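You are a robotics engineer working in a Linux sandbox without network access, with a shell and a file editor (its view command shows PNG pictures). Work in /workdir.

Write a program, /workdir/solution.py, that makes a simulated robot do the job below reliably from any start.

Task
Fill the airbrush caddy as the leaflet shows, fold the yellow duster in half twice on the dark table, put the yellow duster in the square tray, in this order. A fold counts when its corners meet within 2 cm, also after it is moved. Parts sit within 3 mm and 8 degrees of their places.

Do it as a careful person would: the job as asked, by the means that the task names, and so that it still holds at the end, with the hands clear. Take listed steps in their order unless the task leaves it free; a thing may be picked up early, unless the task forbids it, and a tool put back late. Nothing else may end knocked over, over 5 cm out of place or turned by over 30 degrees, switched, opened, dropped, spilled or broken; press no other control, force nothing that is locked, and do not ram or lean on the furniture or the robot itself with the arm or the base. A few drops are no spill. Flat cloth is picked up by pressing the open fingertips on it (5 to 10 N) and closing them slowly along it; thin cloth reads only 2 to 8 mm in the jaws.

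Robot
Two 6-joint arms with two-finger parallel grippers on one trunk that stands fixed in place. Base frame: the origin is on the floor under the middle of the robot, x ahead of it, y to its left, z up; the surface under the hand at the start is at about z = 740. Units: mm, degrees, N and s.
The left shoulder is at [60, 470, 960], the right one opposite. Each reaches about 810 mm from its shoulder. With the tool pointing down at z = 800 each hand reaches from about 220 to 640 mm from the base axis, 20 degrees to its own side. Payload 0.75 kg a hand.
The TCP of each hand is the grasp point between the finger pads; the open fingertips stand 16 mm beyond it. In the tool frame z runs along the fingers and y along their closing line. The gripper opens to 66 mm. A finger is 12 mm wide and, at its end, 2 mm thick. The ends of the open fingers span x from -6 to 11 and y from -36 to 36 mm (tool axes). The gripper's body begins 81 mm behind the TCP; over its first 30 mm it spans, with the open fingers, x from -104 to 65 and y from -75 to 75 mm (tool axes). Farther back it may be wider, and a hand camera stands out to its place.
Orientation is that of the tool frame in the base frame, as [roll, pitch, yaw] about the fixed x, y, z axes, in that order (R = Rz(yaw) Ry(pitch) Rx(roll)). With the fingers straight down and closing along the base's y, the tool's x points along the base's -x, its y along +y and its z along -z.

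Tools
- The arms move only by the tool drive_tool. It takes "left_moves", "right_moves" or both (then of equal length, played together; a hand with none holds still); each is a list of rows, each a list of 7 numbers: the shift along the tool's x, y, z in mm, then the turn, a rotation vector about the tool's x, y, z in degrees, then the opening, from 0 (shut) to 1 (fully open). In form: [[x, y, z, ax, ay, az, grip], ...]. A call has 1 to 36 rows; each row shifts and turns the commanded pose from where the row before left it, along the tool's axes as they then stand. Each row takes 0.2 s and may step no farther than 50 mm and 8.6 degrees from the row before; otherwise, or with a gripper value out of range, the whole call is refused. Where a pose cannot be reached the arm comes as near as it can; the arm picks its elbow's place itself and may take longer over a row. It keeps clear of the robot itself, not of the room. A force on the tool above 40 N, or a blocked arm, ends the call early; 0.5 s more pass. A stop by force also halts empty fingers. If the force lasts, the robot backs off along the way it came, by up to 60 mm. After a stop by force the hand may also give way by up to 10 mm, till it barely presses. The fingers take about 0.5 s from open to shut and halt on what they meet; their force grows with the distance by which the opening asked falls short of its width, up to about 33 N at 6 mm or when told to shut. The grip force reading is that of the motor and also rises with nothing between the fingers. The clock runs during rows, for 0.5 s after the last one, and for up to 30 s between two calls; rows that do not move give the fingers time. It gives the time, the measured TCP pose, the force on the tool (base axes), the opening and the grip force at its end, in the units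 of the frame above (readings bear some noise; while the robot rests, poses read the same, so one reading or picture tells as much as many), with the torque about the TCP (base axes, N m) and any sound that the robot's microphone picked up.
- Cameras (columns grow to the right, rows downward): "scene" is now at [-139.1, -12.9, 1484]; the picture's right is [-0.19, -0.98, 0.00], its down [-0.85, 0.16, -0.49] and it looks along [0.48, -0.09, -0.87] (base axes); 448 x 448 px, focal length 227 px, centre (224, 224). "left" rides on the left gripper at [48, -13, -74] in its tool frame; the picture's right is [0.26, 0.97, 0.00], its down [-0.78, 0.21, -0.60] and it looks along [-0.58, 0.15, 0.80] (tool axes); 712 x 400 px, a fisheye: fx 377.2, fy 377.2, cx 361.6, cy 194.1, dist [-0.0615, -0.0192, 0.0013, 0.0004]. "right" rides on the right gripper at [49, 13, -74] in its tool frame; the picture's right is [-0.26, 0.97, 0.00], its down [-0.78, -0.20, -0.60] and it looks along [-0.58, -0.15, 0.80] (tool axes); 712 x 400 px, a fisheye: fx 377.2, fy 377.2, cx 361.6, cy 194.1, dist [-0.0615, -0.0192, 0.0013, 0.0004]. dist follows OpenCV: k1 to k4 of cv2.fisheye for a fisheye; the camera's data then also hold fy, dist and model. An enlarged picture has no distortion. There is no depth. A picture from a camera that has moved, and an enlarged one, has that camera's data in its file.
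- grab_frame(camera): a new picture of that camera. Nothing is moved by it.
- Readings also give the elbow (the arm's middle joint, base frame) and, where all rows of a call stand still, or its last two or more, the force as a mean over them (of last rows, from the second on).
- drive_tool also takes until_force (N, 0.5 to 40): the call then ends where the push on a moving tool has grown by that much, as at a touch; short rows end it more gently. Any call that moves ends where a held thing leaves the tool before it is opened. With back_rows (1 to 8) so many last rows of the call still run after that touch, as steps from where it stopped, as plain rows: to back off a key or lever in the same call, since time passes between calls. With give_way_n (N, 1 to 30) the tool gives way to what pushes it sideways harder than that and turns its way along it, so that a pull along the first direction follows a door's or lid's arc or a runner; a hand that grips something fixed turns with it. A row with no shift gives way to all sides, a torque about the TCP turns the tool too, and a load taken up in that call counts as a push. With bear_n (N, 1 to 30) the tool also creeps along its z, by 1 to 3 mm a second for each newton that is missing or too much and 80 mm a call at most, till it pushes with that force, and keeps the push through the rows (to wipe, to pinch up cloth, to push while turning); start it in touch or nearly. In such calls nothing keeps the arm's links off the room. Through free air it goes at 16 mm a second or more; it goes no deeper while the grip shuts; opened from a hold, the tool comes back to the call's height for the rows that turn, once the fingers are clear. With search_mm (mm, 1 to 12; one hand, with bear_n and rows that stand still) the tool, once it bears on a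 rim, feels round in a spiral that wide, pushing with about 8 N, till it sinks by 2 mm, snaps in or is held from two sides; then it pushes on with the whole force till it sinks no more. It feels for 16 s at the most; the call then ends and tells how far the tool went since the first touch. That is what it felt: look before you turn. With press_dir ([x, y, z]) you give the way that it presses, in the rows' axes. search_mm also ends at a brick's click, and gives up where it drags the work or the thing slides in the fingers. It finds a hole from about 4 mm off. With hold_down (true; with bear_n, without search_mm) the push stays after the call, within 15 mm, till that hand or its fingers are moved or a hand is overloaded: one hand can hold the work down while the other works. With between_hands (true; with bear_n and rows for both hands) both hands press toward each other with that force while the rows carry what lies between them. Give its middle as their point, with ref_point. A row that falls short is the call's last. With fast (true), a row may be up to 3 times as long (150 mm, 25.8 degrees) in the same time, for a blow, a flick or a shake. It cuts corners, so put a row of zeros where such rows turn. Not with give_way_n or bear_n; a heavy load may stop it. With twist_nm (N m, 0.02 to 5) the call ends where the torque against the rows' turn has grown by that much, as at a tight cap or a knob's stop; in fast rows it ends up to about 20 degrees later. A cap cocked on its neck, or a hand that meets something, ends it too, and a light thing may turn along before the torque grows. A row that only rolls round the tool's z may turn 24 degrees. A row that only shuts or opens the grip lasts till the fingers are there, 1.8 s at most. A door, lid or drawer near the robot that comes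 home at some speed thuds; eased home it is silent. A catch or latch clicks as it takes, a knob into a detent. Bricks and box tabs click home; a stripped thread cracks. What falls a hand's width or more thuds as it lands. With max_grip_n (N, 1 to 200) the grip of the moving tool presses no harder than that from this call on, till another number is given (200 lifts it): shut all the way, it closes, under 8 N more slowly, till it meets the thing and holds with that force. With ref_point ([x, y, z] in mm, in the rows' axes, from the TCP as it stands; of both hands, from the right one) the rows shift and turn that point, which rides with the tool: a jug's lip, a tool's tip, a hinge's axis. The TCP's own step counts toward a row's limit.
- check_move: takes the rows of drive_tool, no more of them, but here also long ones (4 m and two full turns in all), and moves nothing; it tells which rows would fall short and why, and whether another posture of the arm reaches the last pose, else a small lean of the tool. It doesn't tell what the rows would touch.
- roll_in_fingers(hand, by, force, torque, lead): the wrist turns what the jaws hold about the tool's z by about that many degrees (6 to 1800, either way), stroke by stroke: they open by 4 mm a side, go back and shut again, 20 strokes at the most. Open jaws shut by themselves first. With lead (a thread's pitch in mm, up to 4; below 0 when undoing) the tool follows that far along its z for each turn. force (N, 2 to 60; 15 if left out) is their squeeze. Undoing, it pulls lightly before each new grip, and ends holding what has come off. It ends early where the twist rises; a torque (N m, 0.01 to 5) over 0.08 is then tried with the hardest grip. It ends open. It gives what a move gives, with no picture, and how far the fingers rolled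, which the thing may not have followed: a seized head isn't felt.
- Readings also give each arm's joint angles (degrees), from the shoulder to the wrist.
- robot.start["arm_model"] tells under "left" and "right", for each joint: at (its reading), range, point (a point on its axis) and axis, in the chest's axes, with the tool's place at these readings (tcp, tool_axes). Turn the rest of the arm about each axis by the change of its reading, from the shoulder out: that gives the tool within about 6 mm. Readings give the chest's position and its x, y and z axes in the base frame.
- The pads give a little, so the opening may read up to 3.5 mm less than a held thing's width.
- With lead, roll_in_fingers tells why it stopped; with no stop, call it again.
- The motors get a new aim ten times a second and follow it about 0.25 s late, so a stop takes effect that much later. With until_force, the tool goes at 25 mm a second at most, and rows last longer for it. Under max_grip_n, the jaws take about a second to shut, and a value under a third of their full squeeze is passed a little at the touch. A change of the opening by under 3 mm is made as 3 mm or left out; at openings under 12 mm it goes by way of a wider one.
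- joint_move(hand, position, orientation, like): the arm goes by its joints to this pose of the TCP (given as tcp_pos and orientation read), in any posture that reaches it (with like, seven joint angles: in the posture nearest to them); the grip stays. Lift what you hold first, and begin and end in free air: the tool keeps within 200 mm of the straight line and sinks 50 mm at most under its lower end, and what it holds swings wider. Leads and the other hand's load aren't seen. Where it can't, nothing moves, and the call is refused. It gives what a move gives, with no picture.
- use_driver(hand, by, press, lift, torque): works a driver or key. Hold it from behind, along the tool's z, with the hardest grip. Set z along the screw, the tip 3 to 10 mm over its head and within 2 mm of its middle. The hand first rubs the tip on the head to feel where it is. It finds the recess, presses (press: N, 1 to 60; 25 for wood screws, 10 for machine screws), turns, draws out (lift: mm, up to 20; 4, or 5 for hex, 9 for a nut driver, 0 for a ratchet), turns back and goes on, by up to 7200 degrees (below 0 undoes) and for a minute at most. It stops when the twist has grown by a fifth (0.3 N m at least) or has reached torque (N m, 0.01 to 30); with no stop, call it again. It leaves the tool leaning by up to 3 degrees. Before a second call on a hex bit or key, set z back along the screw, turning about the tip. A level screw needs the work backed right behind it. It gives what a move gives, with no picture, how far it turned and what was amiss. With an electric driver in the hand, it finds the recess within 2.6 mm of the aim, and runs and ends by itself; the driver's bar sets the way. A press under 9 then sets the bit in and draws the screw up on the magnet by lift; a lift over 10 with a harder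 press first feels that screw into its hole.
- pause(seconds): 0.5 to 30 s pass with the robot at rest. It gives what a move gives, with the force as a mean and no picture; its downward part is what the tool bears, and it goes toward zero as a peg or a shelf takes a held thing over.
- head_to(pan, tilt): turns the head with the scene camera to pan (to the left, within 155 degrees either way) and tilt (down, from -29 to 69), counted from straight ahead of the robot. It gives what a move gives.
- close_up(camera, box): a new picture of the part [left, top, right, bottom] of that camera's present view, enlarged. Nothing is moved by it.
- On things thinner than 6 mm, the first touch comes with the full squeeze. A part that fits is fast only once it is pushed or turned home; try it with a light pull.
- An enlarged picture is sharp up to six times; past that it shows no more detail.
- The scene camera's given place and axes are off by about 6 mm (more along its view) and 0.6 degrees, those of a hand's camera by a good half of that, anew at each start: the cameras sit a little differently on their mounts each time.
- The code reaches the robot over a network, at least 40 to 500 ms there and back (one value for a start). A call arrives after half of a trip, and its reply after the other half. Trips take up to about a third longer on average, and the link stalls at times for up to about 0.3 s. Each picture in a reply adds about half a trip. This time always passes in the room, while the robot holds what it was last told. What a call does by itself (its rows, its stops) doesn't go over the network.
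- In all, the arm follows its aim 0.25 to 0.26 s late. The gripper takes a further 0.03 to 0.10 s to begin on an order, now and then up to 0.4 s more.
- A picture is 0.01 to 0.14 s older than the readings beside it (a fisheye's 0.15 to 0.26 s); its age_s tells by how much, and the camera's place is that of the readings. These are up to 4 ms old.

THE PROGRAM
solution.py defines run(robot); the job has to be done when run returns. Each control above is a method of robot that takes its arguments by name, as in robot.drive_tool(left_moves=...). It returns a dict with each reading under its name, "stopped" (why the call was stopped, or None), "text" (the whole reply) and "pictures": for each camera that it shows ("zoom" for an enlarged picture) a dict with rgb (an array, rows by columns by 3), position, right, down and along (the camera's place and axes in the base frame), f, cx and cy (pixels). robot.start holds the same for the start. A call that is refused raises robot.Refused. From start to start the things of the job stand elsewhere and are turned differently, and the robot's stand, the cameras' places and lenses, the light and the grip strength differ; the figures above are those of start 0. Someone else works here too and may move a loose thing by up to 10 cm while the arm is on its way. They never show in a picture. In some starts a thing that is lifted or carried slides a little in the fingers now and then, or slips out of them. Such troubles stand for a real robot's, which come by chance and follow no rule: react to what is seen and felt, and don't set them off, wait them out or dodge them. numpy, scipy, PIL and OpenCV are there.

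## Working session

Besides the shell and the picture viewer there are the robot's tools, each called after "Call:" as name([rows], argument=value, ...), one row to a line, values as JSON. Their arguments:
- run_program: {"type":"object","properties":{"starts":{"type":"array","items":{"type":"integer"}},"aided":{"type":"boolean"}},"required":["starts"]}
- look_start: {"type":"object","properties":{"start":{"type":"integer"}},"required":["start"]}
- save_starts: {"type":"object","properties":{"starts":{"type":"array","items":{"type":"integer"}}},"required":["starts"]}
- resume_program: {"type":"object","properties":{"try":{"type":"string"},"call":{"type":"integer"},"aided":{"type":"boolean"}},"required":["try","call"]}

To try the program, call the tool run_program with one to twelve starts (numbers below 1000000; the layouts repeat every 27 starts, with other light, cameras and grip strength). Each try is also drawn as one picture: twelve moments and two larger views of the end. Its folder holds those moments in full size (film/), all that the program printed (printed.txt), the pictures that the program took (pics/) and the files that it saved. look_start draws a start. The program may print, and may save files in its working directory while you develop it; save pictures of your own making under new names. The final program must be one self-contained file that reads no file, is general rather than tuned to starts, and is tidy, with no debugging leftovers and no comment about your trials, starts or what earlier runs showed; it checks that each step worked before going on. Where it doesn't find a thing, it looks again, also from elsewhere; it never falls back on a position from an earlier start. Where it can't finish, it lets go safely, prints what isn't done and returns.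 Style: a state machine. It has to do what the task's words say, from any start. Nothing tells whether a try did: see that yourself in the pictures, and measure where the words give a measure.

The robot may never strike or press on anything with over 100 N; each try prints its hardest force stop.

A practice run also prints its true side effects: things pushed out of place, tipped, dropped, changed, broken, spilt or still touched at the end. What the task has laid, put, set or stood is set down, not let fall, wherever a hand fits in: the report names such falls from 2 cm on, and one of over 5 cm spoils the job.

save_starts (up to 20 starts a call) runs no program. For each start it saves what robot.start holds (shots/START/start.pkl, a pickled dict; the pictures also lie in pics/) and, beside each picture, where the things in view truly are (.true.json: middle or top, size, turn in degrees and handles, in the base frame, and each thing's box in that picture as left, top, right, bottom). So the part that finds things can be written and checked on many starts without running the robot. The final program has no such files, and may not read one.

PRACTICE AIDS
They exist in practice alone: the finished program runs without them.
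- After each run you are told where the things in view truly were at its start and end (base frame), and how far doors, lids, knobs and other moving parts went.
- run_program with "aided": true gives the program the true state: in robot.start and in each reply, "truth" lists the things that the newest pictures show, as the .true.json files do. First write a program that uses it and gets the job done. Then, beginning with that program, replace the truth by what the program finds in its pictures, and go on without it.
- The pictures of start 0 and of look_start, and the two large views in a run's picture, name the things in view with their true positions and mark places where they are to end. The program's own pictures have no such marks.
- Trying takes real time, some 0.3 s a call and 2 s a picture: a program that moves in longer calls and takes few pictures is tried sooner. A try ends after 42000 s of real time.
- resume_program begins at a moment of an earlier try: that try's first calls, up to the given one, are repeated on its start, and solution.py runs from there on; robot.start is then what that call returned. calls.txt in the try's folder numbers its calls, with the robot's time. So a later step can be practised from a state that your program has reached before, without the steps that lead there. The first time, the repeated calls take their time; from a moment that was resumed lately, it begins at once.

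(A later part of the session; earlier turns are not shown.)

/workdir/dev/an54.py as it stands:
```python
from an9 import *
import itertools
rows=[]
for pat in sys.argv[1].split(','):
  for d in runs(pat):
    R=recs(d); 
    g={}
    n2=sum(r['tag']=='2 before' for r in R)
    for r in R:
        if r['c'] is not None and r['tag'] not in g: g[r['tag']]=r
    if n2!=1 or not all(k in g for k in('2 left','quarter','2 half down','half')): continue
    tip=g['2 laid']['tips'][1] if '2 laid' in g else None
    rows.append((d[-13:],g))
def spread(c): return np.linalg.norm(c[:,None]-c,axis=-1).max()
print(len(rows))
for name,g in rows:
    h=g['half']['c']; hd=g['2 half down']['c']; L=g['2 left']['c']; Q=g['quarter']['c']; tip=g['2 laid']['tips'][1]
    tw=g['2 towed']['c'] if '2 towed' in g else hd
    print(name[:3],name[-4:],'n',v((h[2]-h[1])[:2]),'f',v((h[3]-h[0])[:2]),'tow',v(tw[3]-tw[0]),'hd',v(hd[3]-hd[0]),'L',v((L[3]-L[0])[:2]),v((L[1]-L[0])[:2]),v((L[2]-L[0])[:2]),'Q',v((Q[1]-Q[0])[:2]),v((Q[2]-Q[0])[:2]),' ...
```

Call:
run_program(starts=[20346,20375,20406,20437,20452,20476,20512,20520,20554,20596,20613,20633], aided=true)

```text
start 20346: the program ran to its end; ended at 1035 s after 470 calls; force stops 0; side effects: none; picture: runs/050_start20346/film.png
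truly, at the start (base frame, mm): airbrush middle [504.0, 329.0, 746.0], turned 164.0 degrees; red paint bottle middle [355.0, 157.0, 781.0], turned -171.0 degrees; yellow paint bottle middle [431.0, 256.0, 781.0], turned -90.0 degrees; blue paint bottle middle [464.0, 66.0, 781.0], turned 166.0 degrees; green paint bottle middle [530.0, -72.0, 772.0], turned -84.0 degrees; cleaner bottle middle [357.0, 247.0, 784.0], turned 27.0 degrees; large colour cup middle [317.0, 25.0, 753.0], turned 91.0 degrees; small colour cup middle [405.0, 169.0, 763.0], turned 62.0 degrees; moisture trap middle [387.0, 6.0, 772.0], turned -70.0 degrees; brass hose coupler middle [329.0, 310.0, 755.0], turned 66.0 degrees; nozzle pot middle [442.0, -69.0, 755.0], turned 51.0 degrees; needle oil bottle middle [481.0, -79.0, 762.0], turned -17.0 degrees; yellow duster middle [472.0, -174.0, 741.0], its own corners [[605.0, -310.0, 741.0], [609.0, -50.0, 741.0], [346.0, -43.0, 741.0], [342.0, -303.0, 741.0]], 100% lying open; dark table top [550.0, -150.0, 740.0], turned -90.0 degrees; square tray top [471.0, -445.0, 744.0], turned 90.0 degrees; airbrush project board middle [511.0, 140.0, 745.0], turned -90.0 degrees
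truly, at the end (base frame, mm): airbrush middle [551.0, 140.0, 765.0], turned -91.0 degrees; red paint bottle middle [650.0, 182.0, 790.0], turned 48.0 degrees; yellow paint bottle middle [651.0, 135.0, 790.0], turned 60.0 degrees; blue paint bottle middle [651.0, 89.0, 790.0], turned -114.0 degrees; green paint bottle middle [651.0, 41.0, 790.0], turned -114.0 degrees; cleaner bottle middle [651.0, 235.0, 793.0], turned 56.0 degrees; large colour cup middle [605.0, 239.0, 774.0], turned -168.0 degrees; small colour cup middle [606.0, 194.0, 772.0], turned 51.0 degrees; moisture trap middle [606.0, 154.0, 781.0], turned -40.0 degrees; brass hose coupler middle [605.0, 117.0, 774.0], turned 95.0 degrees; nozzle pot middle [605.0, 78.0, 773.0], turned 57.0 degrees; yellow duster middle [473.0, -452.0, 750.0], its own corners [[405.0, -391.0, 746.0], [403.0, -394.0, 749.0], [399.0, -407.0, 749.0], [412.0, -403.0, 745.0]], 26% lying open; dark table top [550.0, -150.0, 740.0], turned -90.0 degrees; square tray top [471.0, -445.0, 744.0], turned 90.0 degrees; square tray middle [471.0, -445.0, 751.0], turned -90.0 degrees

start 20375: the program ran to its end; ended at 1222 s after 530 calls; force stops 0; side effects: none; picture: runs/050_start20375/film.png
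truly, at the start (base frame, mm): airbrush middle [377.0, 500.0, 751.0], turned 88.0 degrees; red paint bottle middle [363.0, 310.0, 771.0], turned 41.0 degrees; yellow paint bottle middle [483.0, 418.0, 781.0], turned 144.0 degrees; blue paint bottle middle [531.0, 90.0, 772.0], turned 71.0 degrees; green paint bottle middle [651.0, 121.0, 772.0], turned -70.0 degrees; cleaner bottle middle [421.0, 300.0, 784.0], turned -131.0 degrees; large colour cup middle [426.0, 446.0, 765.0], turned -82.0 degrees; small colour cup middle [627.0, 519.0, 748.0], turned -178.0 degrees; moisture trap middle [484.0, 222.0, 772.0], turned -14.0 degrees; brass hose coupler middle [376.0, 167.0, 747.0], turned -2.0 degrees; nozzle pot middle [516.0, 466.0, 764.0], turned 82.0 degrees; needle oil bottle middle [361.0, 363.0, 761.0], turned -62.0 degrees; yellow duster middle [522.0, 26.0, 741.0], its own corners [[655.0, -110.0, 741.0], [659.0, 150.0, 741.0], [396.0, 157.0, 741.0], [392.0, -103.0, 741.0]], 100% lying open; dark table top [600.0, 50.0, 740.0], turned -90.0 degrees; square tray top [521.0, -245.0, 744.0], turned 90.0 degrees; airbrush project board middle [561.0, 340.0, 745.0], turned -90.0 degrees
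truly, at the end (base frame, mm): airbrush middle [601.0, 340.0, 765.0], turned -90.0 degrees; red paint bottle middle [702.0, 382.0, 790.0], turned -109.0 degrees; yellow paint bottle middle [702.0, 336.0, 790.0], turned -77.0 degrees; blue paint bottle middle [701.0, 290.0, 790.0], turned 140.0 degrees; green paint bottle middle [701.0, 242.0, 790.0], turned -61.0 degrees; cleaner bottle middle [701.0, 435.0, 793.0], turned -122.0 degrees; large colour cup middle [655.0, 437.0, 774.0], turned -83.0 degrees; small colour cup middle [656.0, 395.0, 772.0], turned 97.0 degrees; moisture trap middle [656.0, 354.0, 781.0], turned 6.0 degrees; brass hose coupler middle [656.0, 315.0, 774.0], turned 81.0 degrees; nozzle pot middle [655.0, 278.0, 773.0], turned 72.0 degrees; needle oil bottle middle [655.0, 237.0, 780.0], turned -4.0 degrees; yellow duster middle [519.0, -249.0, 750.0], its own corners [[450.0, -184.0, 745.0], [452.0, -200.0, 747.0], [447.0, -216.0, 745.0], [474.0, -179.0, 745.0]], 25% lying open; dark table top [600.0, 50.0, 740.0], turned -90.0 degrees; square tray top [521.0, -245.0, 744.0], turned 90.0 degrees; airbrush project board middle [561.0, 340.0, 745.0], turned -90.0 degrees
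Not done: the corners of the duster do not meet

start 20406: the program ran to its end; ended at 1180 s after 496 calls; force stops 0; side effects: none; picture: runs/050_start20406/film.png
truly, at the start (base frame, mm): airbrush middle [334.0, 358.0, 751.0], turned 14.0 degrees; red paint bottle middle [292.0, 48.0, 781.0], turned -133.0 degrees; yellow paint bottle middle [380.0, 257.0, 781.0], turned -73.0 degrees; blue paint bottle middle [314.0, 147.0, 781.0], turned 77.0 degrees; green paint bottle middle [492.0, 371.0, 752.0], turned 0.0 degrees; cleaner bottle middle [399.0, 126.0, 784.0], turned 5.0 degrees; large colour cup middle [505.0, -98.0, 756.0], turned -148.0 degrees; small colour cup middle [389.0, 190.0, 763.0], turned -154.0 degrees; moisture trap middle [454.0, 240.0, 772.0], turned 170.0 degrees; brass hose coupler middle [433.0, 330.0, 765.0], turned 128.0 degrees; nozzle pot middle [329.0, 234.0, 764.0], turned 174.0 degrees; needle oil bottle middle [453.0, 84.0, 771.0], turned -76.0 degrees; yellow duster middle [422.0, -124.0, 741.0], its own corners [[555.0, -260.0, 741.0], [559.0, 0.0, 741.0], [296.0, 7.0, 741.0], [292.0, -253.0, 741.0]], 100% lying open; dark table top [500.0, -100.0, 740.0], turned -90.0 degrees; square tray top [421.0, -395.0, 744.0], turned 90.0 degrees; airbrush project board middle [461.0, 190.0, 745.0], turned -90.0 degrees
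truly, at the end (base frame, mm): airbrush middle [502.0, 189.0, 765.0], turned -90.0 degrees; red paint bottle middle [601.0, 233.0, 790.0], turned -113.0 degrees; yellow paint bottle middle [601.0, 187.0, 790.0], turned -74.0 degrees; blue paint bottle middle [601.0, 139.0, 790.0], turned 107.0 degrees; green paint bottle middle [602.0, 92.0, 790.0], turned -135.0 degrees; cleaner bottle middle [601.0, 285.0, 793.0], turned 18.0 degrees; large colour cup middle [556.0, 287.0, 774.0], turned 142.0 degrees; small colour cup middle [556.0, 244.0, 772.0], turned 122.0 degrees; moisture trap middle [556.0, 205.0, 781.0], turned 168.0 degrees; brass hose coupler middle [556.0, 166.0, 774.0], turned 97.0 degrees; nozzle pot middle [556.0, 127.0, 773.0], turned -176.0 degrees; needle oil bottle middle [555.0, 88.0, 780.0], turned -76.0 degrees; yellow duster middle [419.0, -406.0, 750.0], its own corners [[349.0, -350.0, 745.0], [347.0, -352.0, 746.0], [355.0, -351.0, 749.0], [358.0, -360.0, 745.0]], 25% lying open; dark table top [500.0, -100.0, 740.0], turned -90.0 degrees; square tray top [421.0, -395.0, 744.0], turned 90.0 degrees; square tray middle [421.0, -395.0, 751.0], turned -90.0 degrees

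start 20437: the program ran to its end; ended at 1016 s after 471 calls; force stops 0; side effects: none; picture: runs/050_start20437/film.png
truly, at the start (base frame, mm): airbrush middle [302.0, 326.0, 746.0], turned 95.0 degrees; red paint bottle middle [475.0, 193.0, 781.0], turned 64.0 degrees; yellow paint bottle middle [472.0, -15.0, 772.0], turned -87.0 degrees; blue paint bottle middle [362.0, 118.0, 781.0], turned -155.0 degrees; green paint bottle middle [416.0, 430.0, 752.0], turned 173.0 degrees; cleaner bottle middle [317.0, 182.0, 774.0], turned -72.0 degrees; large colour cup middle [529.0, 20.0, 756.0], turned 122.0 degrees; small colour cup middle [450.0, 409.0, 753.0], turned 41.0 degrees; moisture trap middle [425.0, 354.0, 772.0], turned 108.0 degrees; brass hose coupler middle [431.0, 225.0, 765.0], turned 178.0 degrees; nozzle pot middle [439.0, 130.0, 764.0], turned -43.0 degrees; needle oil bottle middle [489.0, 348.0, 771.0], turned -113.0 degrees; yellow duster middle [472.0, -74.0, 741.0], its own corners [[605.0, -210.0, 741.0], [609.0, 50.0, 741.0], [346.0, 57.0, 741.0], [342.0, -203.0, 741.0]], 100% lying open; dark table top [550.0, -50.0, 740.0], turned -90.0 degrees; square tray top [471.0, -345.0, 744.0], turned 90.0 degrees; airbrush project board middle [511.0, 240.0, 745.0], turned -90.0 degrees
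truly, at the end (base frame, mm): airbrush middle [551.0, 240.0, 765.0], turned -91.0 degrees; red paint bottle middle [651.0, 283.0, 790.0], turned 92.0 degrees; yellow paint bottle middle [652.0, 235.0, 790.0], turned -56.0 degrees; blue paint bottle middle [652.0, 189.0, 790.0], turned 15.0 degrees; green paint bottle middle [651.0, 142.0, 790.0], turned 111.0 degrees; cleaner bottle middle [651.0, 335.0, 793.0], turned -44.0 degrees; large colour cup middle [606.0, 337.0, 774.0], turned 155.0 degrees; small colour cup middle [605.0, 295.0, 772.0], turned -7.0 degrees; moisture trap middle [605.0, 255.0, 781.0], turned 102.0 degrees; brass hose coupler middle [605.0, 216.0, 774.0], turned 158.0 degrees; nozzle pot middle [605.0, 178.0, 773.0], turned -12.0 degrees; needle oil bottle middle [605.0, 138.0, 780.0], turned -133.0 degrees; yellow duster middle [479.0, -355.0, 750.0], its own corners [[419.0, -285.0, 746.0], [428.0, -285.0, 748.0], [421.0, -299.0, 749.0], [428.0, -286.0, 745.0]], 26% lying open; dark table top [550.0, -50.0, 740.0], turned -90.0 degrees; square tray top [471.0, -345.0, 744.0], turned 90.0 degrees; square tray middle [471.0, -345.0, 751.0], turned -90.0 degrees

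start 20452: the program ran to its end; ended at 961 s after 404 calls; force stops 0; side effects: none; picture: runs/050_start20452/film.png
truly, at the start (base frame, mm): airbrush middle [367.0, 280.0, 756.0], turned -90.0 degrees; red paint bottle middle [480.0, 54.0, 772.0], turned -177.0 degrees; yellow paint bottle middle [333.0, 455.0, 771.0], turned 161.0 degrees; blue paint bottle middle [552.0, 41.0, 772.0], turned -167.0 degrees; green paint bottle middle [431.0, 348.0, 781.0], turned -90.0 degrees; cleaner bottle middle [431.0, 290.0, 784.0], turned -90.0 degrees; large colour cup middle [487.0, 279.0, 765.0], turned 79.0 degrees; small colour cup middle [402.0, 78.0, 755.0], turned -168.0 degrees; moisture trap middle [451.0, 457.0, 762.0], turned -52.0 degrees; brass hose coupler middle [430.0, 220.0, 765.0], turned 148.0 degrees; nozzle pot middle [629.0, 105.0, 754.0], turned 44.0 degrees; needle oil bottle middle [484.0, 216.0, 771.0], turned 166.0 degrees; yellow duster middle [472.0, -24.0, 741.0], its own corners [[605.0, -160.0, 741.0], [609.0, 100.0, 741.0], [346.0, 107.0, 741.0], [342.0, -153.0, 741.0]], 100% lying open; dark table top [550.0, 0.0, 740.0], turned -90.0 degrees; square tray top [471.0, -295.0, 744.0], turned 90.0 degrees; square tray middle [471.0, -295.0, 751.0], turned -90.0 degrees
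truly, at the end (base frame, mm): airbrush middle [551.0, 291.0, 765.0], turned -90.0 degrees; red paint bottle middle [651.0, 332.0, 790.0], turned -137.0 degrees; yellow paint bottle middle [652.0, 285.0, 790.0], turned -99.0 degrees; blue paint bottle middle [651.0, 239.0, 790.0], turned -158.0 degrees; green paint bottle middle [652.0, 192.0, 790.0], turned 30.0 degrees; cleaner bottle middle [651.0, 384.0, 793.0], turned -79.0 degrees; large colour cup middle [605.0, 388.0, 774.0], turned 99.0 degrees; small colour cup middle [606.0, 345.0, 772.0], turned -179.0 degrees; brass hose coupler middle [606.0, 265.0, 774.0], turned 127.0 degrees; nozzle pot middle [605.0, 227.0, 773.0], turned 3.0 degrees; needle oil bottle middle [606.0, 188.0, 780.0], turned 165.0 degrees; yellow duster middle [470.0, -296.0, 750.0], its own corners [[406.0, -234.0, 745.0], [407.0, -235.0, 747.0], [406.0, -240.0, 749.0], [410.0, -246.0, 745.0]], 26% lying open; dark table top [550.0, 0.0, 740.0], turned -90.0 degrees; square tray top [471.0, -295.0, 744.0], turned 90.0 degrees; square tray middle [471.0, -295.0, 751.0], turned -90.0 degrees; airbrush project board middle [511.0, 290.0, 745.0], turned -90.0 degrees

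start 20476: the program ran to its end; ended at 902 s after 443 calls; force stops 0; side effects: none; picture: runs/050_start20476/film.png
truly, at the start (base frame, mm): airbrush middle [382.0, 193.0, 756.0], turned -118.0 degrees; red paint bottle middle [507.0, 251.0, 781.0], turned 44.0 degrees; yellow paint bottle middle [602.0, 337.0, 781.0], turned -176.0 degrees; blue paint bottle middle [496.0, 127.0, 781.0], turned 51.0 degrees; green paint bottle middle [395.0, 87.0, 781.0], turned 95.0 degrees; cleaner bottle middle [460.0, 47.0, 784.0], turned 172.0 degrees; large colour cup middle [542.0, 115.0, 765.0], turned -14.0 degrees; small colour cup middle [454.0, -10.0, 755.0], turned -6.0 degrees; moisture trap middle [529.0, 201.0, 772.0], turned 10.0 degrees; brass hose coupler middle [488.0, -34.0, 756.0], turned 163.0 degrees; nozzle pot middle [610.0, 24.0, 754.0], turned -1.0 degrees; needle oil bottle middle [410.0, 329.0, 771.0], turned 127.0 degrees; yellow duster middle [522.0, -124.0, 741.0], its own corners [[655.0, -260.0, 741.0], [659.0, 0.0, 741.0], [396.0, 7.0, 741.0], [392.0, -253.0, 741.0]], 100% lying open; dark table top [600.0, -100.0, 740.0], turned -90.0 degrees; square tray top [521.0, -395.0, 744.0], turned 90.0 degrees; airbrush project board middle [561.0, 190.0, 745.0], turned -90.0 degrees
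truly, at the end (base frame, mm): airbrush middle [603.0, 191.0, 765.0], turned -89.0 degrees; red paint bottle middle [704.0, 232.0, 790.0], turned -56.0 degrees; yellow paint bottle middle [703.0, 186.0, 790.0], turned -86.0 degrees; blue paint bottle middle [704.0, 138.0, 790.0], turned -39.0 degrees; green paint bottle middle [703.0, 91.0, 790.0], turned 25.0 degrees; cleaner bottle middle [704.0, 284.0, 793.0], turned 144.0 degrees; large colour cup middle [657.0, 288.0, 774.0], turned 7.0 degrees; small colour cup middle [658.0, 244.0, 772.0], turned -15.0 degrees; moisture trap middle [658.0, 205.0, 781.0], turned -60.0 degrees; nozzle pot middle [657.0, 127.0, 773.0], turned 36.0 degrees; needle oil bottle middle [657.0, 87.0, 780.0], turned -84.0 degrees; yellow duster middle [510.0, -395.0, 750.0], its own corners [[435.0, -344.0, 746.0], [435.0, -350.0, 748.0], [447.0, -345.0, 750.0], [442.0, -354.0, 745.0]], 26% lying open; dark table top [600.0, -100.0, 740.0], turned -90.0 degrees; square tray top [521.0, -395.0, 744.0], turned 90.0 degrees; square tray middle [521.0, -395.0, 751.0], turned -90.0 degrees

start 20512: the program ran to its end; ended at 1840 s after 708 calls; force stops 0; side effects: none; picture: runs/050_start20512/film.png
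truly, at the start (base frame, mm): airbrush middle [417.0, 180.0, 756.0], turned -90.0 degrees; red paint bottle middle [465.0, 139.0, 781.0], turned 94.0 degrees; yellow paint bottle middle [445.0, 298.0, 781.0], turned 5.0 degrees; blue paint bottle middle [528.0, 315.0, 781.0], turned -70.0 degrees; green paint bottle middle [413.0, 371.0, 752.0], turned -1.0 degrees; cleaner bottle middle [535.0, 138.0, 784.0], turned -141.0 degrees; large colour cup middle [410.0, 56.0, 765.0], turned 92.0 degrees; small colour cup middle [509.0, 227.0, 763.0], turned 170.0 degrees; moisture trap middle [584.0, -71.0, 763.0], turned -74.0 degrees; brass hose coupler middle [524.0, 59.0, 765.0], turned -93.0 degrees; nozzle pot middle [516.0, -22.0, 755.0], turned 132.0 degrees; needle oil bottle middle [553.0, 356.0, 761.0], turned -17.0 degrees; yellow duster middle [522.0, -124.0, 741.0], its own corners [[655.0, -260.0, 741.0], [659.0, 0.0, 741.0], [396.0, 7.0, 741.0], [392.0, -253.0, 741.0]], 100% lying open; dark table top [600.0, -100.0, 740.0], turned -90.0 degrees; square tray top [521.0, -395.0, 744.0], turned 90.0 degrees; airbrush project board middle [561.0, 190.0, 745.0], turned -90.0 degrees
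truly, at the end (base frame, mm): airbrush middle [601.0, 190.0, 765.0], turned -90.0 degrees; red paint bottle middle [702.0, 232.0, 790.0], turned -116.0 degrees; yellow paint bottle middle [703.0, 185.0, 790.0], turned 146.0 degrees; blue paint bottle middle [685.0, 149.0, 785.0], turned 21.0 degrees; green paint bottle middle [702.0, 92.0, 790.0], turned -129.0 degrees; cleaner bottle middle [701.0, 284.0, 793.0], turned -81.0 degrees; large colour cup middle [656.0, 288.0, 774.0], turned 123.0 degrees; small colour cup middle [655.0, 244.0, 772.0], turned 170.0 degrees; brass hose coupler middle [655.0, 165.0, 774.0], turned -101.0 degrees; needle oil bottle middle [657.0, 87.0, 780.0], turned 43.0 degrees; yellow duster middle [516.0, -399.0, 751.0], its own corners [[444.0, -353.0, 746.0], [443.0, -345.0, 747.0], [445.0, -347.0, 749.0], [453.0, -354.0, 745.0]], 26% lying open; dark table top [600.0, -100.0, 740.0], turned -90.0 degrees; square tray top [521.0, -395.0, 744.0], turned 90.0 degrees; square tray middle [521.0, -395.0, 751.0], turned -90.0 degrees
Not done: the blue paint bottle is not in the caddy

start 20520: the program ran to its end; ended at 1132 s after 483 calls; force stops 0; side effects: none; picture: runs/050_start20520/film.png
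truly, at the start (base frame, mm): airbrush middle [317.0, 130.0, 756.0], turned -90.0 degrees; red paint bottle middle [449.0, 233.0, 781.0], turned 158.0 degrees; yellow paint bottle middle [312.0, -1.0, 781.0], turned 14.0 degrees; blue paint bottle middle [399.0, -141.0, 772.0], turned 3.0 degrees; green paint bottle middle [458.0, 307.0, 771.0], turned -106.0 degrees; cleaner bottle middle [391.0, 164.0, 784.0], turned -75.0 degrees; large colour cup middle [366.0, 322.0, 753.0], turned -6.0 degrees; small colour cup middle [342.0, 232.0, 763.0], turned 159.0 degrees; moisture trap middle [533.0, -3.0, 772.0], turned -95.0 degrees; brass hose coupler middle [263.0, 286.0, 755.0], turned -59.0 degrees; nozzle pot middle [499.0, -94.0, 755.0], turned 35.0 degrees; needle oil bottle middle [383.0, 215.0, 771.0], turned 180.0 degrees; yellow duster middle [422.0, -173.0, 741.0], its own corners [[555.0, -310.0, 741.0], [559.0, -49.0, 741.0], [296.0, -42.0, 741.0], [292.0, -303.0, 741.0]], 100% lying open; dark table top [500.0, -150.0, 740.0], turned -90.0 degrees; square tray top [421.0, -445.0, 744.0], turned 90.0 degrees; airbrush project board middle [461.0, 140.0, 745.0], turned -90.0 degrees
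truly, at the end (base frame, mm): airbrush middle [500.0, 141.0, 765.0], turned -90.0 degrees; red paint bottle middle [602.0, 182.0, 790.0], turned 148.0 degrees; yellow paint bottle middle [602.0, 136.0, 790.0], turned 54.0 degrees; blue paint bottle middle [601.0, 89.0, 790.0], turned 43.0 degrees; green paint bottle middle [601.0, 42.0, 790.0], turned 59.0 degrees; cleaner bottle middle [601.0, 234.0, 793.0], turned -55.0 degrees; large colour cup middle [555.0, 238.0, 774.0], turned -84.0 degrees; small colour cup middle [556.0, 196.0, 772.0], turned 139.0 degrees; moisture trap middle [556.0, 155.0, 781.0], turned -44.0 degrees; brass hose coupler middle [556.0, 116.0, 774.0], turned -29.0 degrees; needle oil bottle middle [556.0, 38.0, 780.0], turned -2.0 degrees; yellow duster middle [429.0, -448.0, 750.0], its own corners [[363.0, -386.0, 745.0], [371.0, -385.0, 748.0], [373.0, -384.0, 751.0], [367.0, -399.0, 745.0]], 26% lying open; dark table top [500.0, -150.0, 740.0], turned -90.0 degrees; square tray top [421.0, -445.0, 744.0], turned 90.0 degrees; square tray middle [421.0, -445.0, 751.0], turned -90.0 degrees

start 20554: the program ran to its end; ended at 1040 s after 477 calls; force stops 0; side effects: none; picture: runs/050_start20554/film.png
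truly, at the start (base frame, mm): airbrush middle [387.0, 36.0, 748.0], turned -140.0 degrees; red paint bottle middle [313.0, 197.0, 771.0], turned -145.0 degrees; yellow paint bottle middle [427.0, 422.0, 752.0], turned -171.0 degrees; blue paint bottle middle [465.0, 172.0, 781.0], turned 89.0 degrees; green paint bottle middle [376.0, 189.0, 781.0], turned 54.0 degrees; cleaner bottle middle [352.0, 329.0, 784.0], turned 166.0 degrees; large colour cup middle [585.0, -46.0, 757.0], turned -105.0 degrees; small colour cup middle [474.0, 211.0, 763.0], turned 28.0 degrees; moisture trap middle [413.0, 262.0, 772.0], turned 71.0 degrees; brass hose coupler middle [308.0, 360.0, 755.0], turned 180.0 degrees; nozzle pot middle [418.0, 209.0, 764.0], turned 82.0 degrees; needle oil bottle middle [528.0, 413.0, 749.0], turned -11.0 degrees; yellow duster middle [472.0, -74.0, 741.0], its own corners [[605.0, -210.0, 741.0], [609.0, 50.0, 741.0], [346.0, 57.0, 741.0], [342.0, -203.0, 741.0]], 100% lying open; dark table top [550.0, -50.0, 740.0], turned -90.0 degrees; square tray top [471.0, -345.0, 744.0], turned 90.0 degrees; airbrush project board middle [511.0, 240.0, 745.0], turned -90.0 degrees
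truly, at the end (base frame, mm): airbrush middle [551.0, 239.0, 765.0], turned -90.0 degrees; red paint bottle middle [652.0, 283.0, 790.0], turned -105.0 degrees; yellow paint bottle middle [652.0, 236.0, 790.0], turned 17.0 degrees; blue paint bottle middle [652.0, 189.0, 790.0], turned -151.0 degrees; green paint bottle middle [652.0, 142.0, 790.0], turned -146.0 degrees; cleaner bottle middle [652.0, 334.0, 793.0], turned -175.0 degrees; large colour cup middle [604.0, 338.0, 774.0], turned -165.0 degrees; small colour cup middle [606.0, 294.0, 772.0], turned 48.0 degrees; moisture trap middle [606.0, 254.0, 781.0], turned 81.0 degrees; brass hose coupler middle [605.0, 215.0, 774.0], turned -140.0 degrees; nozzle pot middle [606.0, 178.0, 773.0], turned 63.0 degrees; yellow duster middle [468.0, -350.0, 751.0], its own corners [[391.0, -306.0, 746.0], [399.0, -299.0, 746.0], [402.0, -300.0, 752.0], [400.0, -310.0, 745.0]], 25% lying open; dark table top [550.0, -50.0, 740.0], turned -90.0 degrees; square tray top [471.0, -345.0, 744.0], turned 90.0 degrees; square tray middle [471.0, -345.0, 751.0], turned -90.0 degrees

start 20596: the program ran to its end; ended at 1849 s after 704 calls; force stops 0; side effects: none; picture: runs/050_start20596/film.png
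truly, at the start (base frame, mm): airbrush middle [317.0, 180.0, 756.0], turned -90.0 degrees; red paint bottle middle [295.0, 63.0, 781.0], turned 160.0 degrees; yellow paint bottle middle [440.0, -61.0, 772.0], turned 140.0 degrees; blue paint bottle middle [388.0, -41.0, 772.0], turned -177.0 degrees; green paint bottle middle [330.0, 291.0, 781.0], turned -174.0 degrees; cleaner bottle middle [431.0, 378.0, 755.0], turned -5.0 degrees; large colour cup middle [514.0, -34.0, 756.0], turned 119.0 degrees; small colour cup middle [425.0, 220.0, 763.0], turned 179.0 degrees; moisture trap middle [341.0, 5.0, 751.0], turned -177.0 degrees; brass hose coupler middle [437.0, 62.0, 765.0], turned -109.0 degrees; nozzle pot middle [268.0, 328.0, 749.0], turned -111.0 degrees; needle oil bottle middle [392.0, 297.0, 771.0], turned -15.0 degrees; yellow duster middle [422.0, -124.0, 741.0], its own corners [[555.0, -260.0, 741.0], [559.0, 0.0, 741.0], [297.0, 7.0, 741.0], [292.0, -253.0, 741.0]], 100% lying open; dark table top [500.0, -100.0, 740.0], turned -90.0 degrees; square tray top [421.0, -395.0, 744.0], turned 90.0 degrees; airbrush project board middle [461.0, 190.0, 745.0], turned -90.0 degrees
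truly, at the end (base frame, mm): airbrush middle [501.0, 189.0, 765.0], turned -90.0 degrees; red paint bottle middle [601.0, 233.0, 790.0], turned -180.0 degrees; yellow paint bottle middle [602.0, 186.0, 790.0], turned 142.0 degrees; blue paint bottle middle [601.0, 139.0, 790.0], turned -136.0 degrees; green paint bottle middle [600.0, 93.0, 790.0], turned -28.0 degrees; cleaner bottle middle [601.0, 284.0, 793.0], turned 115.0 degrees; large colour cup middle [555.0, -4.0, 753.0], turned 90.0 degrees; small colour cup middle [556.0, 244.0, 772.0], turned 149.0 degrees; moisture trap middle [556.0, 205.0, 781.0], turned -170.0 degrees; brass hose coupler middle [555.0, 166.0, 774.0], turned -108.0 degrees; nozzle pot middle [555.0, 129.0, 773.0], turned 123.0 degrees; needle oil bottle middle [554.0, 89.0, 780.0], turned -55.0 degrees; yellow duster middle [422.0, -398.0, 750.0], its own corners [[365.0, -328.0, 747.0], [359.0, -335.0, 748.0], [358.0, -344.0, 750.0], [374.0, -328.0, 745.0]], 26% lying open; dark table top [500.0, -100.0, 740.0], turned -90.0 degrees; square tray top [421.0, -395.0, 744.0], turned 90.0 degrees; square tray middle [421.0, -395.0, 751.0], turned -90.0 degrees
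Not done: the large colour cup is not in the caddy

start 20613: the program ran to its end; ended at 1044 s after 429 calls; force stops 0; side effects: none; picture: runs/050_start20613/film.png
truly, at the start (base frame, mm): airbrush middle [317.0, 280.0, 756.0], turned -90.0 degrees; red paint bottle middle [391.0, 379.0, 781.0], turned 141.0 degrees; yellow paint bottle middle [347.0, 387.0, 781.0], turned -83.0 degrees; blue paint bottle middle [443.0, 371.0, 781.0], turned -36.0 degrees; green paint bottle middle [380.0, 314.0, 781.0], turned -179.0 degrees; cleaner bottle middle [317.0, 162.0, 784.0], turned -107.0 degrees; large colour cup middle [392.0, 258.0, 765.0], turned 36.0 degrees; small colour cup middle [474.0, 15.0, 754.0], turned -45.0 degrees; moisture trap middle [485.0, 67.0, 763.0], turned 167.0 degrees; brass hose coupler middle [261.0, 223.0, 755.0], turned -148.0 degrees; nozzle pot middle [349.0, 429.0, 764.0], turned -155.0 degrees; needle oil bottle middle [526.0, 453.0, 761.0], turned -162.0 degrees; yellow duster middle [422.0, -23.0, 741.0], its own corners [[555.0, -160.0, 741.0], [559.0, 101.0, 741.0], [296.0, 108.0, 741.0], [292.0, -153.0, 741.0]], 100% lying open; dark table top [499.0, 0.0, 740.0], turned -90.0 degrees; square tray top [421.0, -295.0, 744.0], turned 90.0 degrees; airbrush project board middle [461.0, 290.0, 745.0], turned -90.0 degrees
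truly, at the end (base frame, mm): airbrush middle [501.0, 290.0, 765.0], turned -90.0 degrees; red paint bottle middle [601.0, 333.0, 790.0], turned 111.0 degrees; yellow paint bottle middle [601.0, 286.0, 790.0], turned -112.0 degrees; blue paint bottle middle [601.0, 240.0, 790.0], turned -57.0 degrees; green paint bottle middle [601.0, 193.0, 790.0], turned -159.0 degrees; cleaner bottle middle [600.0, 384.0, 793.0], turned -88.0 degrees; large colour cup middle [554.0, 389.0, 774.0], turned 57.0 degrees; small colour cup middle [556.0, 344.0, 772.0], turned -34.0 degrees; moisture trap middle [555.0, 306.0, 781.0], turned -172.0 degrees; brass hose coupler middle [555.0, 267.0, 774.0], turned 148.0 degrees; nozzle pot middle [556.0, 228.0, 773.0], turned -166.0 degrees; needle oil bottle middle [555.0, 189.0, 780.0], turned -173.0 degrees; yellow duster middle [424.0, -296.0, 749.0], its own corners [[363.0, -227.0, 746.0], [359.0, -232.0, 748.0], [367.0, -234.0, 750.0], [368.0, -237.0, 745.0]], 26% lying open; dark table top [499.0, 0.0, 740.0], turned -90.0 degrees; square tray top [421.0, -295.0, 744.0], turned 90.0 degrees; square tray middle [421.0, -295.0, 751.0], turned -90.0 degrees

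start 20633: the program ran to its end; ended at 1041 s after 474 calls; force stops 0; side effects: none; picture: runs/050_start20633/film.png
truly, at the start (base frame, mm): airbrush middle [417.0, 280.0, 756.0], turned -90.0 degrees; red paint bottle middle [481.0, 232.0, 781.0], turned -90.0 degrees; yellow paint bottle middle [514.0, 471.0, 752.0], turned 0.0 degrees; blue paint bottle middle [514.0, 158.0, 781.0], turned -157.0 degrees; green paint bottle middle [533.0, 372.0, 781.0], turned -19.0 degrees; cleaner bottle middle [528.0, 244.0, 784.0], turned -23.0 degrees; large colour cup middle [417.0, 156.0, 765.0], turned 58.0 degrees; small colour cup middle [508.0, 62.0, 754.0], turned 93.0 degrees; moisture trap middle [519.0, -6.0, 763.0], turned -55.0 degrees; brass hose coupler middle [418.0, 435.0, 765.0], turned 90.0 degrees; nozzle pot middle [366.0, 432.0, 754.0], turned 104.0 degrees; needle oil bottle middle [354.0, 298.0, 761.0], turned 44.0 degrees; yellow duster middle [522.0, -24.0, 741.0], its own corners [[655.0, -160.0, 741.0], [659.0, 100.0, 741.0], [396.0, 107.0, 741.0], [392.0, -153.0, 741.0]], 100% lying open; dark table top [600.0, 0.0, 740.0], turned -90.0 degrees; square tray top [521.0, -295.0, 744.0], turned 90.0 degrees; airbrush project board middle [561.0, 290.0, 745.0], turned -90.0 degrees
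truly, at the end (base frame, mm): airbrush middle [600.0, 289.0, 765.0], turned -90.0 degrees; red paint bottle middle [701.0, 333.0, 790.0], turned 131.0 degrees; yellow paint bottle middle [702.0, 286.0, 790.0], turned -155.0 degrees; blue paint bottle middle [701.0, 239.0, 790.0], turned -80.0 degrees; green paint bottle middle [702.0, 191.0, 790.0], turned 135.0 degrees; cleaner bottle middle [702.0, 384.0, 793.0], turned -3.0 degrees; large colour cup middle [656.0, 388.0, 774.0], turned 88.0 degrees; small colour cup middle [656.0, 345.0, 772.0], turned 92.0 degrees; moisture trap middle [656.0, 304.0, 781.0], turned 5.0 degrees; brass hose coupler middle [656.0, 265.0, 774.0], turned 140.0 degrees; nozzle pot middle [655.0, 229.0, 773.0], turned 149.0 degrees; needle oil bottle middle [655.0, 188.0, 780.0], turned -157.0 degrees; yellow duster middle [521.0, -302.0, 751.0], its own corners [[444.0, -258.0, 746.0], [446.0, -248.0, 745.0], [454.0, -250.0, 748.0], [456.0, -260.0, 745.0]], 26% lying open; dark table top [600.0, 0.0, 740.0], turned -90.0 degrees; square tray top [521.0, -295.0, 744.0], turned 90.0 degrees; square tray middle [521.0, -295.0, 751.0], turned -90.0 degrees
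```

```bash
cd /workdir/dev; python an20.py 050 ""; grep -H "NOT SEEN\|TROUBLE" ../runs/050_*/notes.txt | cut -c18-150; python an54.py 050
```

```text
== 0346
    half n(10,5) f(-3,15) | e(5,57) | L (13,5)(2,1)(8,0) ALL 14 | Q (13,5)(2,-2)(8,-5) ALL 14 | tip(93,68) j3.4 | S (12,7)(3,-2)(16,-6) ALL 17
== 0375
    half n(12,5) f(-3,17) | e(0,61) | L (4,25)(12,1)(23,4) ALL 28 | Q (5,24)(12,1)(29,-10) ALL 42 | tip(96,68) j5.3 | S (-5,24)(16,2)(32,-3) ALL 46
== 0406
    half n(3,10) f(-7,13) | e(1,58) | L (12,3)(-3,6)(2,20) ALL 20 | Q (13,3)(-3,4)(0,10) ALL 16 | tip(81,71) j3.2 | S (10,9)(2,-2)(1,6) ALL 14
== 0437
    half n(11,7) f(-3,16) | e(1,57) | L (3,12)(-2,13)(7,4) ALL 13 | Q (3,12)(-2,11)(7,-1) ALL 15 | tip(96,56) j3.1 | S (1,9)(0,9)(14,2) ALL 16
== 0452
    half n(8,4) f(-4,13) | e(-1,59) | L (13,1)(3,4)(7,3) ALL 13 | Q (13,0)(1,3)(5,-3) ALL 13 | tip(96,66) j3.7 | S (12,4)(1,1)(6,0) ALL 13
== 0476
    half n(9,9) f(-1,17) | e(2,55) | L (13,3)(4,0)(7,10) ALL 13 | Q (12,3)(4,0)(5,9) ALL 12 | tip(85,86) j3.6 | S (10,7)(6,0)(1,12) ALL 13
== 0512
    half n(8,6) f(-3,15) | e(-2,54) | L (9,5)(-3,4)(0,13) ALL 14 | Q (9,4)(-4,6)(0,2) ALL 13 | tip(81,77) j3.1 | S (1,9)(-8,-1)(-6,1) ALL 14
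== 0520
    half n(10,6) f(-5,16) | e(2,58) | L (13,2)(3,15)(1,7) ALL 20 | Q (13,2)(2,14)(-1,7) ALL 16 | tip(95,60) j3.1 | S (13,4)(-1,8)(-2,10) ALL 17
== 0554
    half n(10,6) f(-4,15) | e(1,58) | L (11,3)(0,7)(4,13) ALL 14 | Q (11,3)(-2,8)(2,3) ALL 14 | tip(78,82) j3.1 | S (4,9)(-7,8)(-6,11) ALL 14
== 0596
    half n(11,9) f(-5,15) | e(3,56) | L (15,3)(4,1)(12,12) ALL 17 | Q (15,3)(4,-2)(13,-1) ALL 15 | tip(102,56) j3.1 | S (0,9)(7,-6)(16,-7) ALL 23
== 0613
    half n(8,9) f(-5,15) | e(-0,56) | L (15,1)(4,0)(12,5) ALL 15 | Q (14,1)(4,-3)(10,0) ALL 14 | tip(107,59) j4.0 | S (10,5)(5,-4)(7,4) ALL 11
== 0633
    half n(14,6) f(-6,16) | e(0,60) | L (10,8)(-6,8)(-2,10) ALL 16 | Q (9,8)(-7,6)(-3,6) ALL 16 | tip(74,78) j3.9 | S (2,12)(-10,2)(-8,10) ALL 16
20346/notes.txt:[170 404s] TROUBLE fill the nozzle pot has turned in the fingers
20406/notes.txt:[56 199s] TROUBLE fill the move was stopped: stopped in row 10 (left hand): the held thing left the tool; the command
20406/notes.txt:[117 350s] TROUBLE fill the small colour cup is not where it was expected
20512/notes.txt:[41 145s] TROUBLE fill the airbrush is not where it was expected
20512/notes.txt:[257 646s] TROUBLE fill the move was stopped: stopped in row 4 (left hand): the held thing left the tool; the command
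20512/notes.txt:[275 705s] TROUBLE fill the blue paint bottle is not where it was expected
20512/notes.txt:[290 746s] TROUBLE fill the blue paint bottle is not where it was expected
20512/notes.txt:[307 804s] TROUBLE fill the blue paint bottle is not where it was expected
20512/notes.txt:[322 850s] TROUBLE fill the blue paint bottle is not where it was expected
20512/notes.txt:[339 913s] TROUBLE fill the blue paint bottle is not where it was expected
20512/notes.txt:[354 961s] TROUBLE fill no way to take the blue paint bottle
20512/notes.txt:[433 1156s] TROUBLE fill the blue paint bottle is not where it was expected
20512/notes.txt:[452 1208s] TROUBLE fill the blue paint bottle is not where it was expected
20512/notes.txt:[474 1266s] TROUBLE fill the blue paint bottle is not where it was expected
20512/notes.txt:[491 1317s] TROUBLE fill the blue paint bottle is not where it was expected
20512/notes.txt:[527 1390s] TROUBLE fill the blue paint bottle is not where it was expected
20512/notes.txt:[544 1444s] TROUBLE fill the blue paint bottle is not where it was expected
20512/notes.txt:[561 1502s] TROUBLE fill the blue paint bottle is not where it was expected
20512/notes.txt:[578 1558s] TROUBLE fill the blue paint bottle is not where it was expected
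20520/notes.txt:[28 139s] TROUBLE fill the airbrush is not where it was expected
20520/notes.txt:[107 344s] TROUBLE fill the large colour cup is not where it was expected
20520/notes.txt:[206 561s] TROUBLE fill the fingers do not get round the brass hose coupler
20554/notes.txt:[29 110s] TROUBLE fill the fingers do not get round the airbrush
20596/notes.txt:[23 100s] TROUBLE fill the airbrush is not where it was expected
20596/notes.txt:[125 365s] TROUBLE fill the move was stopped: stopped in row 9 (left hand): the held thing left the tool; the command
20596/notes.txt:[141 419s] TROUBLE fill no way to take the large colour cup
20596/notes.txt:[155 484s] TROUBLE fill no way to take the large colour cup
20596/notes.txt:[169 549s] TROUBLE fill no way to take the large colour cup
20596/notes.txt:[183 613s] TROUBLE fill no way to take the large colour cup
20596/notes.txt:[197 673s] TROUBLE fill no way to take the large colour cup
20596/notes.txt:[211 732s] TROUBLE fill no way to take the large colour cup
20596/notes.txt:[456 1239s] TROUBLE fill no way to take the large colour cup
20596/notes.txt:[469 1278s] TROUBLE fill no way to take the large colour cup
20596/notes.txt:[481 1316s] TROUBLE fill no way to take the large colour cup
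20596/notes.txt:[493 1355s] TROUBLE fill no way to take the large colour cup
20596/notes.txt:[519 1401s] TROUBLE fill no way to take the large colour cup
20596/notes.txt:[531 1437s] TROUBLE fill no way to take the large colour cup
20596/notes.txt:[543 1474s] TROUBLE fill no way to take the large colour cup
20596/notes.txt:[555 1513s] TROUBLE fill no way to take the large colour cup
20613/notes.txt:[25 118s] TROUBLE fill the airbrush is not where it was expected
20613/notes.txt:[97 316s] TROUBLE fill the fingers do not get round the small colour cup
20633/notes.txt:[50 167s] TROUBLE fill the move was stopped: stopped in row 25 (left hand): the held thing left the tool; the command
20633/notes.txt:[60 177s] TROUBLE fill no way to take the airbrush
20633/notes.txt:[152 384s] TROUBLE fill the fingers do not get round the nozzle pot
12
50_ 0346 n (10,5) f (-3,15) tow (12,7,-1) hd (12,7,-1) L (13,5) (2,1) (8,0) Q (2,-2) (8,-5) tip (49,49) 14 14 17
50_ 0375 n (12,5) f (-3,17) tow (2,26,0) hd (2,25,0) L (4,25) (12,1) (23,4) Q (12,1) (29,-10) tip (40,56) 28 42 46
50_ 0406 n (3,10) f (-7,13) tow (12,5,0) hd (12,5,0) L (12,3) (-3,6) (2,20) Q (-3,4) (0,10) tip (47,51) 20 16 14
50_ 0437 n (11,7) f (-3,16) tow (2,12,-1) hd (1,12,-1) L (3,12) (-2,13) (7,4) Q (-2,11) (7,-1) tip (46,49) 13 15 16
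50_ 0452 n (8,4) f (-4,13) tow (13,2,0) hd (13,2,0) L (13,1) (3,4) (7,3) Q (1,3) (5,-3) tip (48,50) 13 13 13
50_ 0476 n (9,9) f (-1,17) tow (12,4,0) hd (13,4,0) L (13,3) (4,0) (7,10) Q (4,0) (5,9) tip (45,46) 13 12 13
50_ 0512 n (8,6) f (-3,15) tow (8,5,-1) hd (8,6,-1) L (9,5) (-3,4) (0,13) Q (-4,6) (0,2) tip (41,45) 14 13 14
50_ 0520 n (10,6) f (-5,16) tow (12,4,0) hd (13,4,0) L (13,2) (3,15) (1,7) Q (2,14) (-1,7) tip (44,49) 20 16 17
50_ 0554 n (10,6) f (-4,15) tow (9,5,-1) hd (10,5,-1) L (11,3) (0,7) (4,13) Q (-2,8) (2,3) tip (45,50) 14 14 14
50_ 0596 n (11,9) f (-5,15) tow (13,5,0) hd (14,5,0) L (15,3) (4,1) (12,12) Q (4,-2) (13,-1) tip (48,45) 17 15 23
50_ 0613 n (8,9) f (-5,15) tow (14,3,0) hd (14,3,0) L (15,1) (4,0) (12,5) Q (4,-3) (10,0) tip (49,44) 15 14 11
50_ 0633 n (14,6) f (-6,16) tow (7,11,-1) hd (7,10,-1) L (10,8) (-6,8) (-2,10) Q (-7,6) (-3,6) tip (44,52) 16 16 16
```

```bash
cd /workdir/dev; grep -v "  search" ../runs/050_start20512/notes.txt | awk -F'[][ ]' '$2>=240 && $2<=356' | cut -c1-250
```

```text
[240 607s]   line -0.21 -0.34 2.37 [ 0.2   2.5   0.03  0.95  0.35 -0.64]
[240 607s] over hole 0 -0.21 -0.03 2.37 1.88
[241 609s] entered 8.16 [ 0.8  -0.48 -8.16] [-2.8  1.9  3. ]
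[242 611s] bottom -0.76 [-0.3  -0.12  0.76] [ 4.7 -1.5  3.6]
[245 616s]   merit 1.41 [0.89 0.84 0.01] [ 5.09 -0.02 -0.01]
[245 616s] STATE recheck
[245 616s] RESULT green paint bottle [0.56 0.32] True
[245 616s] STATE fill
[245 616s] PLAN blue paint bottle left True 3.99 24.0 [-0.43 -0.52 -0.74] [690.76 142.21 759.  ] [ 3.81 60.18 53.06 34.64 94.64 47.59] [ 23.46  64.27  43.37  21.39  33.41 149.92]
[247 624s]   merit 1.39 [0.88 0.87 0.01] [ 5.09 -0.02 -0.01]
[249 626s]   merit 1.38 [0.86 0.85 0.01] [ 5.14 -0.02 -0.01]
[251 630s] at grasp 1.06 [-0.82  0.1   0.69]
[252 632s] closed 22.4 24.0 32.8
[254 640s] in hand [ 0.39 -0.13 -0.29 -0.02  0.26 -0.03] 0.86 22.4
[256 642s] in hand [-0.07  0.05 -0.15 -0.03 -0.13 -0.03] 0.81 22.4
[256 642s]   line 1.4 -0.23 3.59 [-0.27  0.84  0.78  0.41  0.43 -0.5 ]
[257 646s] STOPPED stopped in row 4 (left hand): the held thing left the tool; the commanded pose is now the measured one
[257 646s] TROUBLE fill the move was stopped: stopped in row 4 (left hand): the held thing left the tool; the commanded pose is now the measured one
[257 646s] STATE free_hands
[258 648s] RESULT blue paint bottle None None
[258 648s] STATE survey
[267 658s]   found blue paint bottle [674.31 156.37 783.3 ] [ 0.87 -0.5  -0.04] 0.69 [0.65 0.5  0.11] rival 0.64
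[267 658s] FIND 3 of 3 [] 5 s
[267 658s] STATE fill
[269 671s]   examined blue paint bottle 0.85 0.82 [668.69 157.3  783.85  -0.79   0.6   -0.12] [673.07 154.18 783.28   0.8   -0.61   0.01]
[271 682s]   examined blue paint bottle 0.83 0.73 [666.54 168.34 783.63  -0.85   0.53  -0.09] [683.53 159.07 783.28   0.94  -0.35   0.01]
[273 695s]   examined blue paint bottle 0.77 0.73 [666.41 158.99 783.    -0.87   0.49  -0.  ] [683.53 159.07 783.28   0.94  -0.35   0.01]
[273 695s] PLAN blue paint bottle left True 14.87 24.0 [ 0.44 -0.24 -0.87] [690.76 142.21 759.  ] [26.13 63.32 40.5   2.07 47.31 -4.25] [ 32.34  61.18  59.29 -84.3   21.01 -84.05]
[275 705s]   merit None None [ 4.99 -0.02 -0.01]
[275 705s] TROUBLE fill the blue paint bottle is not where it was expected
[275 705s] STATE free_hands
[276 708s] RESULT blue paint bottle [30.4  90.03] True
[276 708s] STATE survey
[284 714s]   found blue paint bottle [674.24 156.41 783.36] [ 0.87 -0.49 -0.05] 0.68 [0.63 0.5  0.11] rival 0.61
[284 714s] FIND 3 of 3 [] 3 s
[284 714s] STATE fill
[286 725s]   examined blue paint bottle 0.95 0.82 [669.96 156.21 783.22  -0.82   0.57  -0.03] [675.43 152.11 783.15   0.78  -0.63  -0.02]
[288 736s]   examined blue paint bottle 0.86 0.62 [666.82 166.6  783.18  -0.87   0.49  -0.03] [675.43 152.11 783.15   0.78  -0.63  -0.02]
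[288 736s] PLAN blue paint bottle left True 18.52 24.0 [ 0.43 -0.3  -0.85] [690.76 142.21 759.  ] [24.11 62.49 42.76  8.99 44.82 -8.56] [ 35.23  65.5   51.03 -74.05  32.83 -88.59]
[290 746s]   merit None None [ 5.04 -0.02 -0.01]
[290 746s] TROUBLE fill the blue paint bottle is not where it was expected
[290 746s] STATE free_hands
[291 749s] RESULT blue paint bottle [34.86 91.56] True
[291 749s] STATE survey
[299 756s]   found blue paint bottle [673.56 156.35 783.73] [ 0.84 -0.53  0.03] 0.64 [0.63 0.47 0.12] rival 0.62
[299 756s] FIND 3 of 3 [] 3 s
[299 756s] STATE fill
[301 767s]   examined blue paint bottle 0.83 0.8 [674.   153.92 783.36   0.8   -0.61   0.01] [669.64 157.5  783.75  -0.78   0.62  -0.1 ]
[303 778s]   examined blue paint bottle 0.74 0.66 [669.64 157.5  783.75  -0.78   0.62  -0.1 ] [668.8  155.57 783.11  -0.97   0.24  -0.01]
[305 790s]   examined blue paint bottle 0.8 0.71 [665.56 156.97 783.67  -0.68   0.73  -0.09] [672.24 155.33 783.01   0.85  -0.53   0.  ]
[305 790s] PLAN blue paint bottle left True 19.48 24.0 [ 0.49 -0.5  -0.72] [690.76 142.21 759.  ] [ 21.83  57.96  57.61  37.42  28.14 -53.15] [  31.62   62.32   51.8   -45.25   25.18 -122.93]
[307 804s]   merit None None [ 5.14 -0.02 -0.01]
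[307 804s] TROUBLE fill the blue paint bottle is not where it was expected
[307 804s] STATE free_hands
[308 807s] RESULT blue paint bottle [29.89 95.33] True
[308 807s] STATE survey
[316 814s]   found blue paint bottle [674.56 156.54 783.26] [ 0.86 -0.51 -0.03] 0.69 [0.66 0.49 0.12] rival 0.61
[316 814s] FIND 3 of 3 [] 4 s
[316 814s] STATE fill
[318 826s]   examined blue paint bottle 0.92 0.81 [669.12 157.2  783.57  -0.8    0.59  -0.08] [674.31 154.15 782.99   0.78  -0.62  -0.  ]
[320 837s]   examined blue paint bottle 0.85 0.66 [669.12 157.2  783.57  -0.8    0.59  -0.08] [675.24 155.95 783.05  -0.96   0.27  -0.01]
[320 837s] PLAN blue paint bottle left True 17.06 24.0 [ 0.45 -0.34 -0.82] [690.76 142.21 759.  ] [ 24.17  61.3   46.21  12.35  40.4  -18.82] [ 32.34  61.18  59.29 -84.29  21.01 -84.06]
[322 850s]   merit None None [ 5.04 -0.02 -0.01]
[322 850s] TROUBLE fill the blue paint bottle is not where it was expected
[322 850s] STATE free_hands
[323 852s] RESULT blue paint bottle [27.1  94.41] True
[323 852s] STATE survey
[331 859s]   found blue paint bottle [673.97 156.42 783.56] [ 0.85 -0.53  0.02] 0.66 [0.64 0.48 0.12] rival 0.61
[331 859s] FIND 3 of 3 [] 3 s
[331 859s] STATE fill
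[333 871s]   examined blue paint bottle 0.88 0.76 [670.17 156.21 783.4   -0.81   0.58  -0.05] [673.19 153.45 783.2    0.78  -0.62   0.01]
[335 881s]   examined blue paint bottle 0.76 0.63 [670.17 156.21 783.4   -0.81   0.58  -0.05] [675.82 151.41 784.05  -0.72  -0.68  -0.15]
[337 895s]   examined blue paint bottle 0.82 0.67 [665.36 156.7  784.34  -0.77   0.63   0.05] [670.91 155.29 784.02   0.76  -0.65   0.04]
[337 895s] PLAN blue paint bottle left True 19.49 24.0 [ 0.51 -0.39 -0.76] [690.76 142.21 759.  ] [ 24.02  57.21  57.74  18.98  27.84 150.62] [25.89 61.75 49.52  7.94 23.08 -9.8 ]
[339 913s]   merit None None [ 5.09 -0.02 -0.01]
[339 913s] TROUBLE fill the blue paint bottle is not where it was expected
[339 913s] STATE free_hands
[340 915s] RESULT blue paint bottle [29.79 87.1 ] True
[340 915s] STATE survey
[348 924s]   found blue paint bottle [674.52 156.55 783.29] [ 0.86 -0.5  -0.04] 0.68 [0.65 0.49 0.12] rival 0.6
[348 924s] FIND 3 of 3 [] 4 s
[348 924s] STATE fill
[350 937s]   examined blue paint bottle 0.84 0.82 [675.1  152.06 783.5    0.79  -0.61  -0.07] [669.72 157.11 783.76  -0.79   0.6   -0.11]
[352 948s]   examined blue paint bottle 0.78 0.73 [659.37 161.92 784.53  -0.87   0.42  -0.24] [680.68 162.66 784.05   0.9   -0.41  -0.15]
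[354 961s]   examined blue paint bottle 0.74 0.68 [680.68 162.66 784.05   0.9   -0.41  -0.15] [673.85 155.79 783.06   0.73  -0.69  -0.01]
[354 961s] TROUBLE fill no way to take the blue paint bottle
[354 961s] STATE free_hands
[354 961s] RESULT yellow paint bottle [279.29   1.22] True
[354 961s] STATE survey
```

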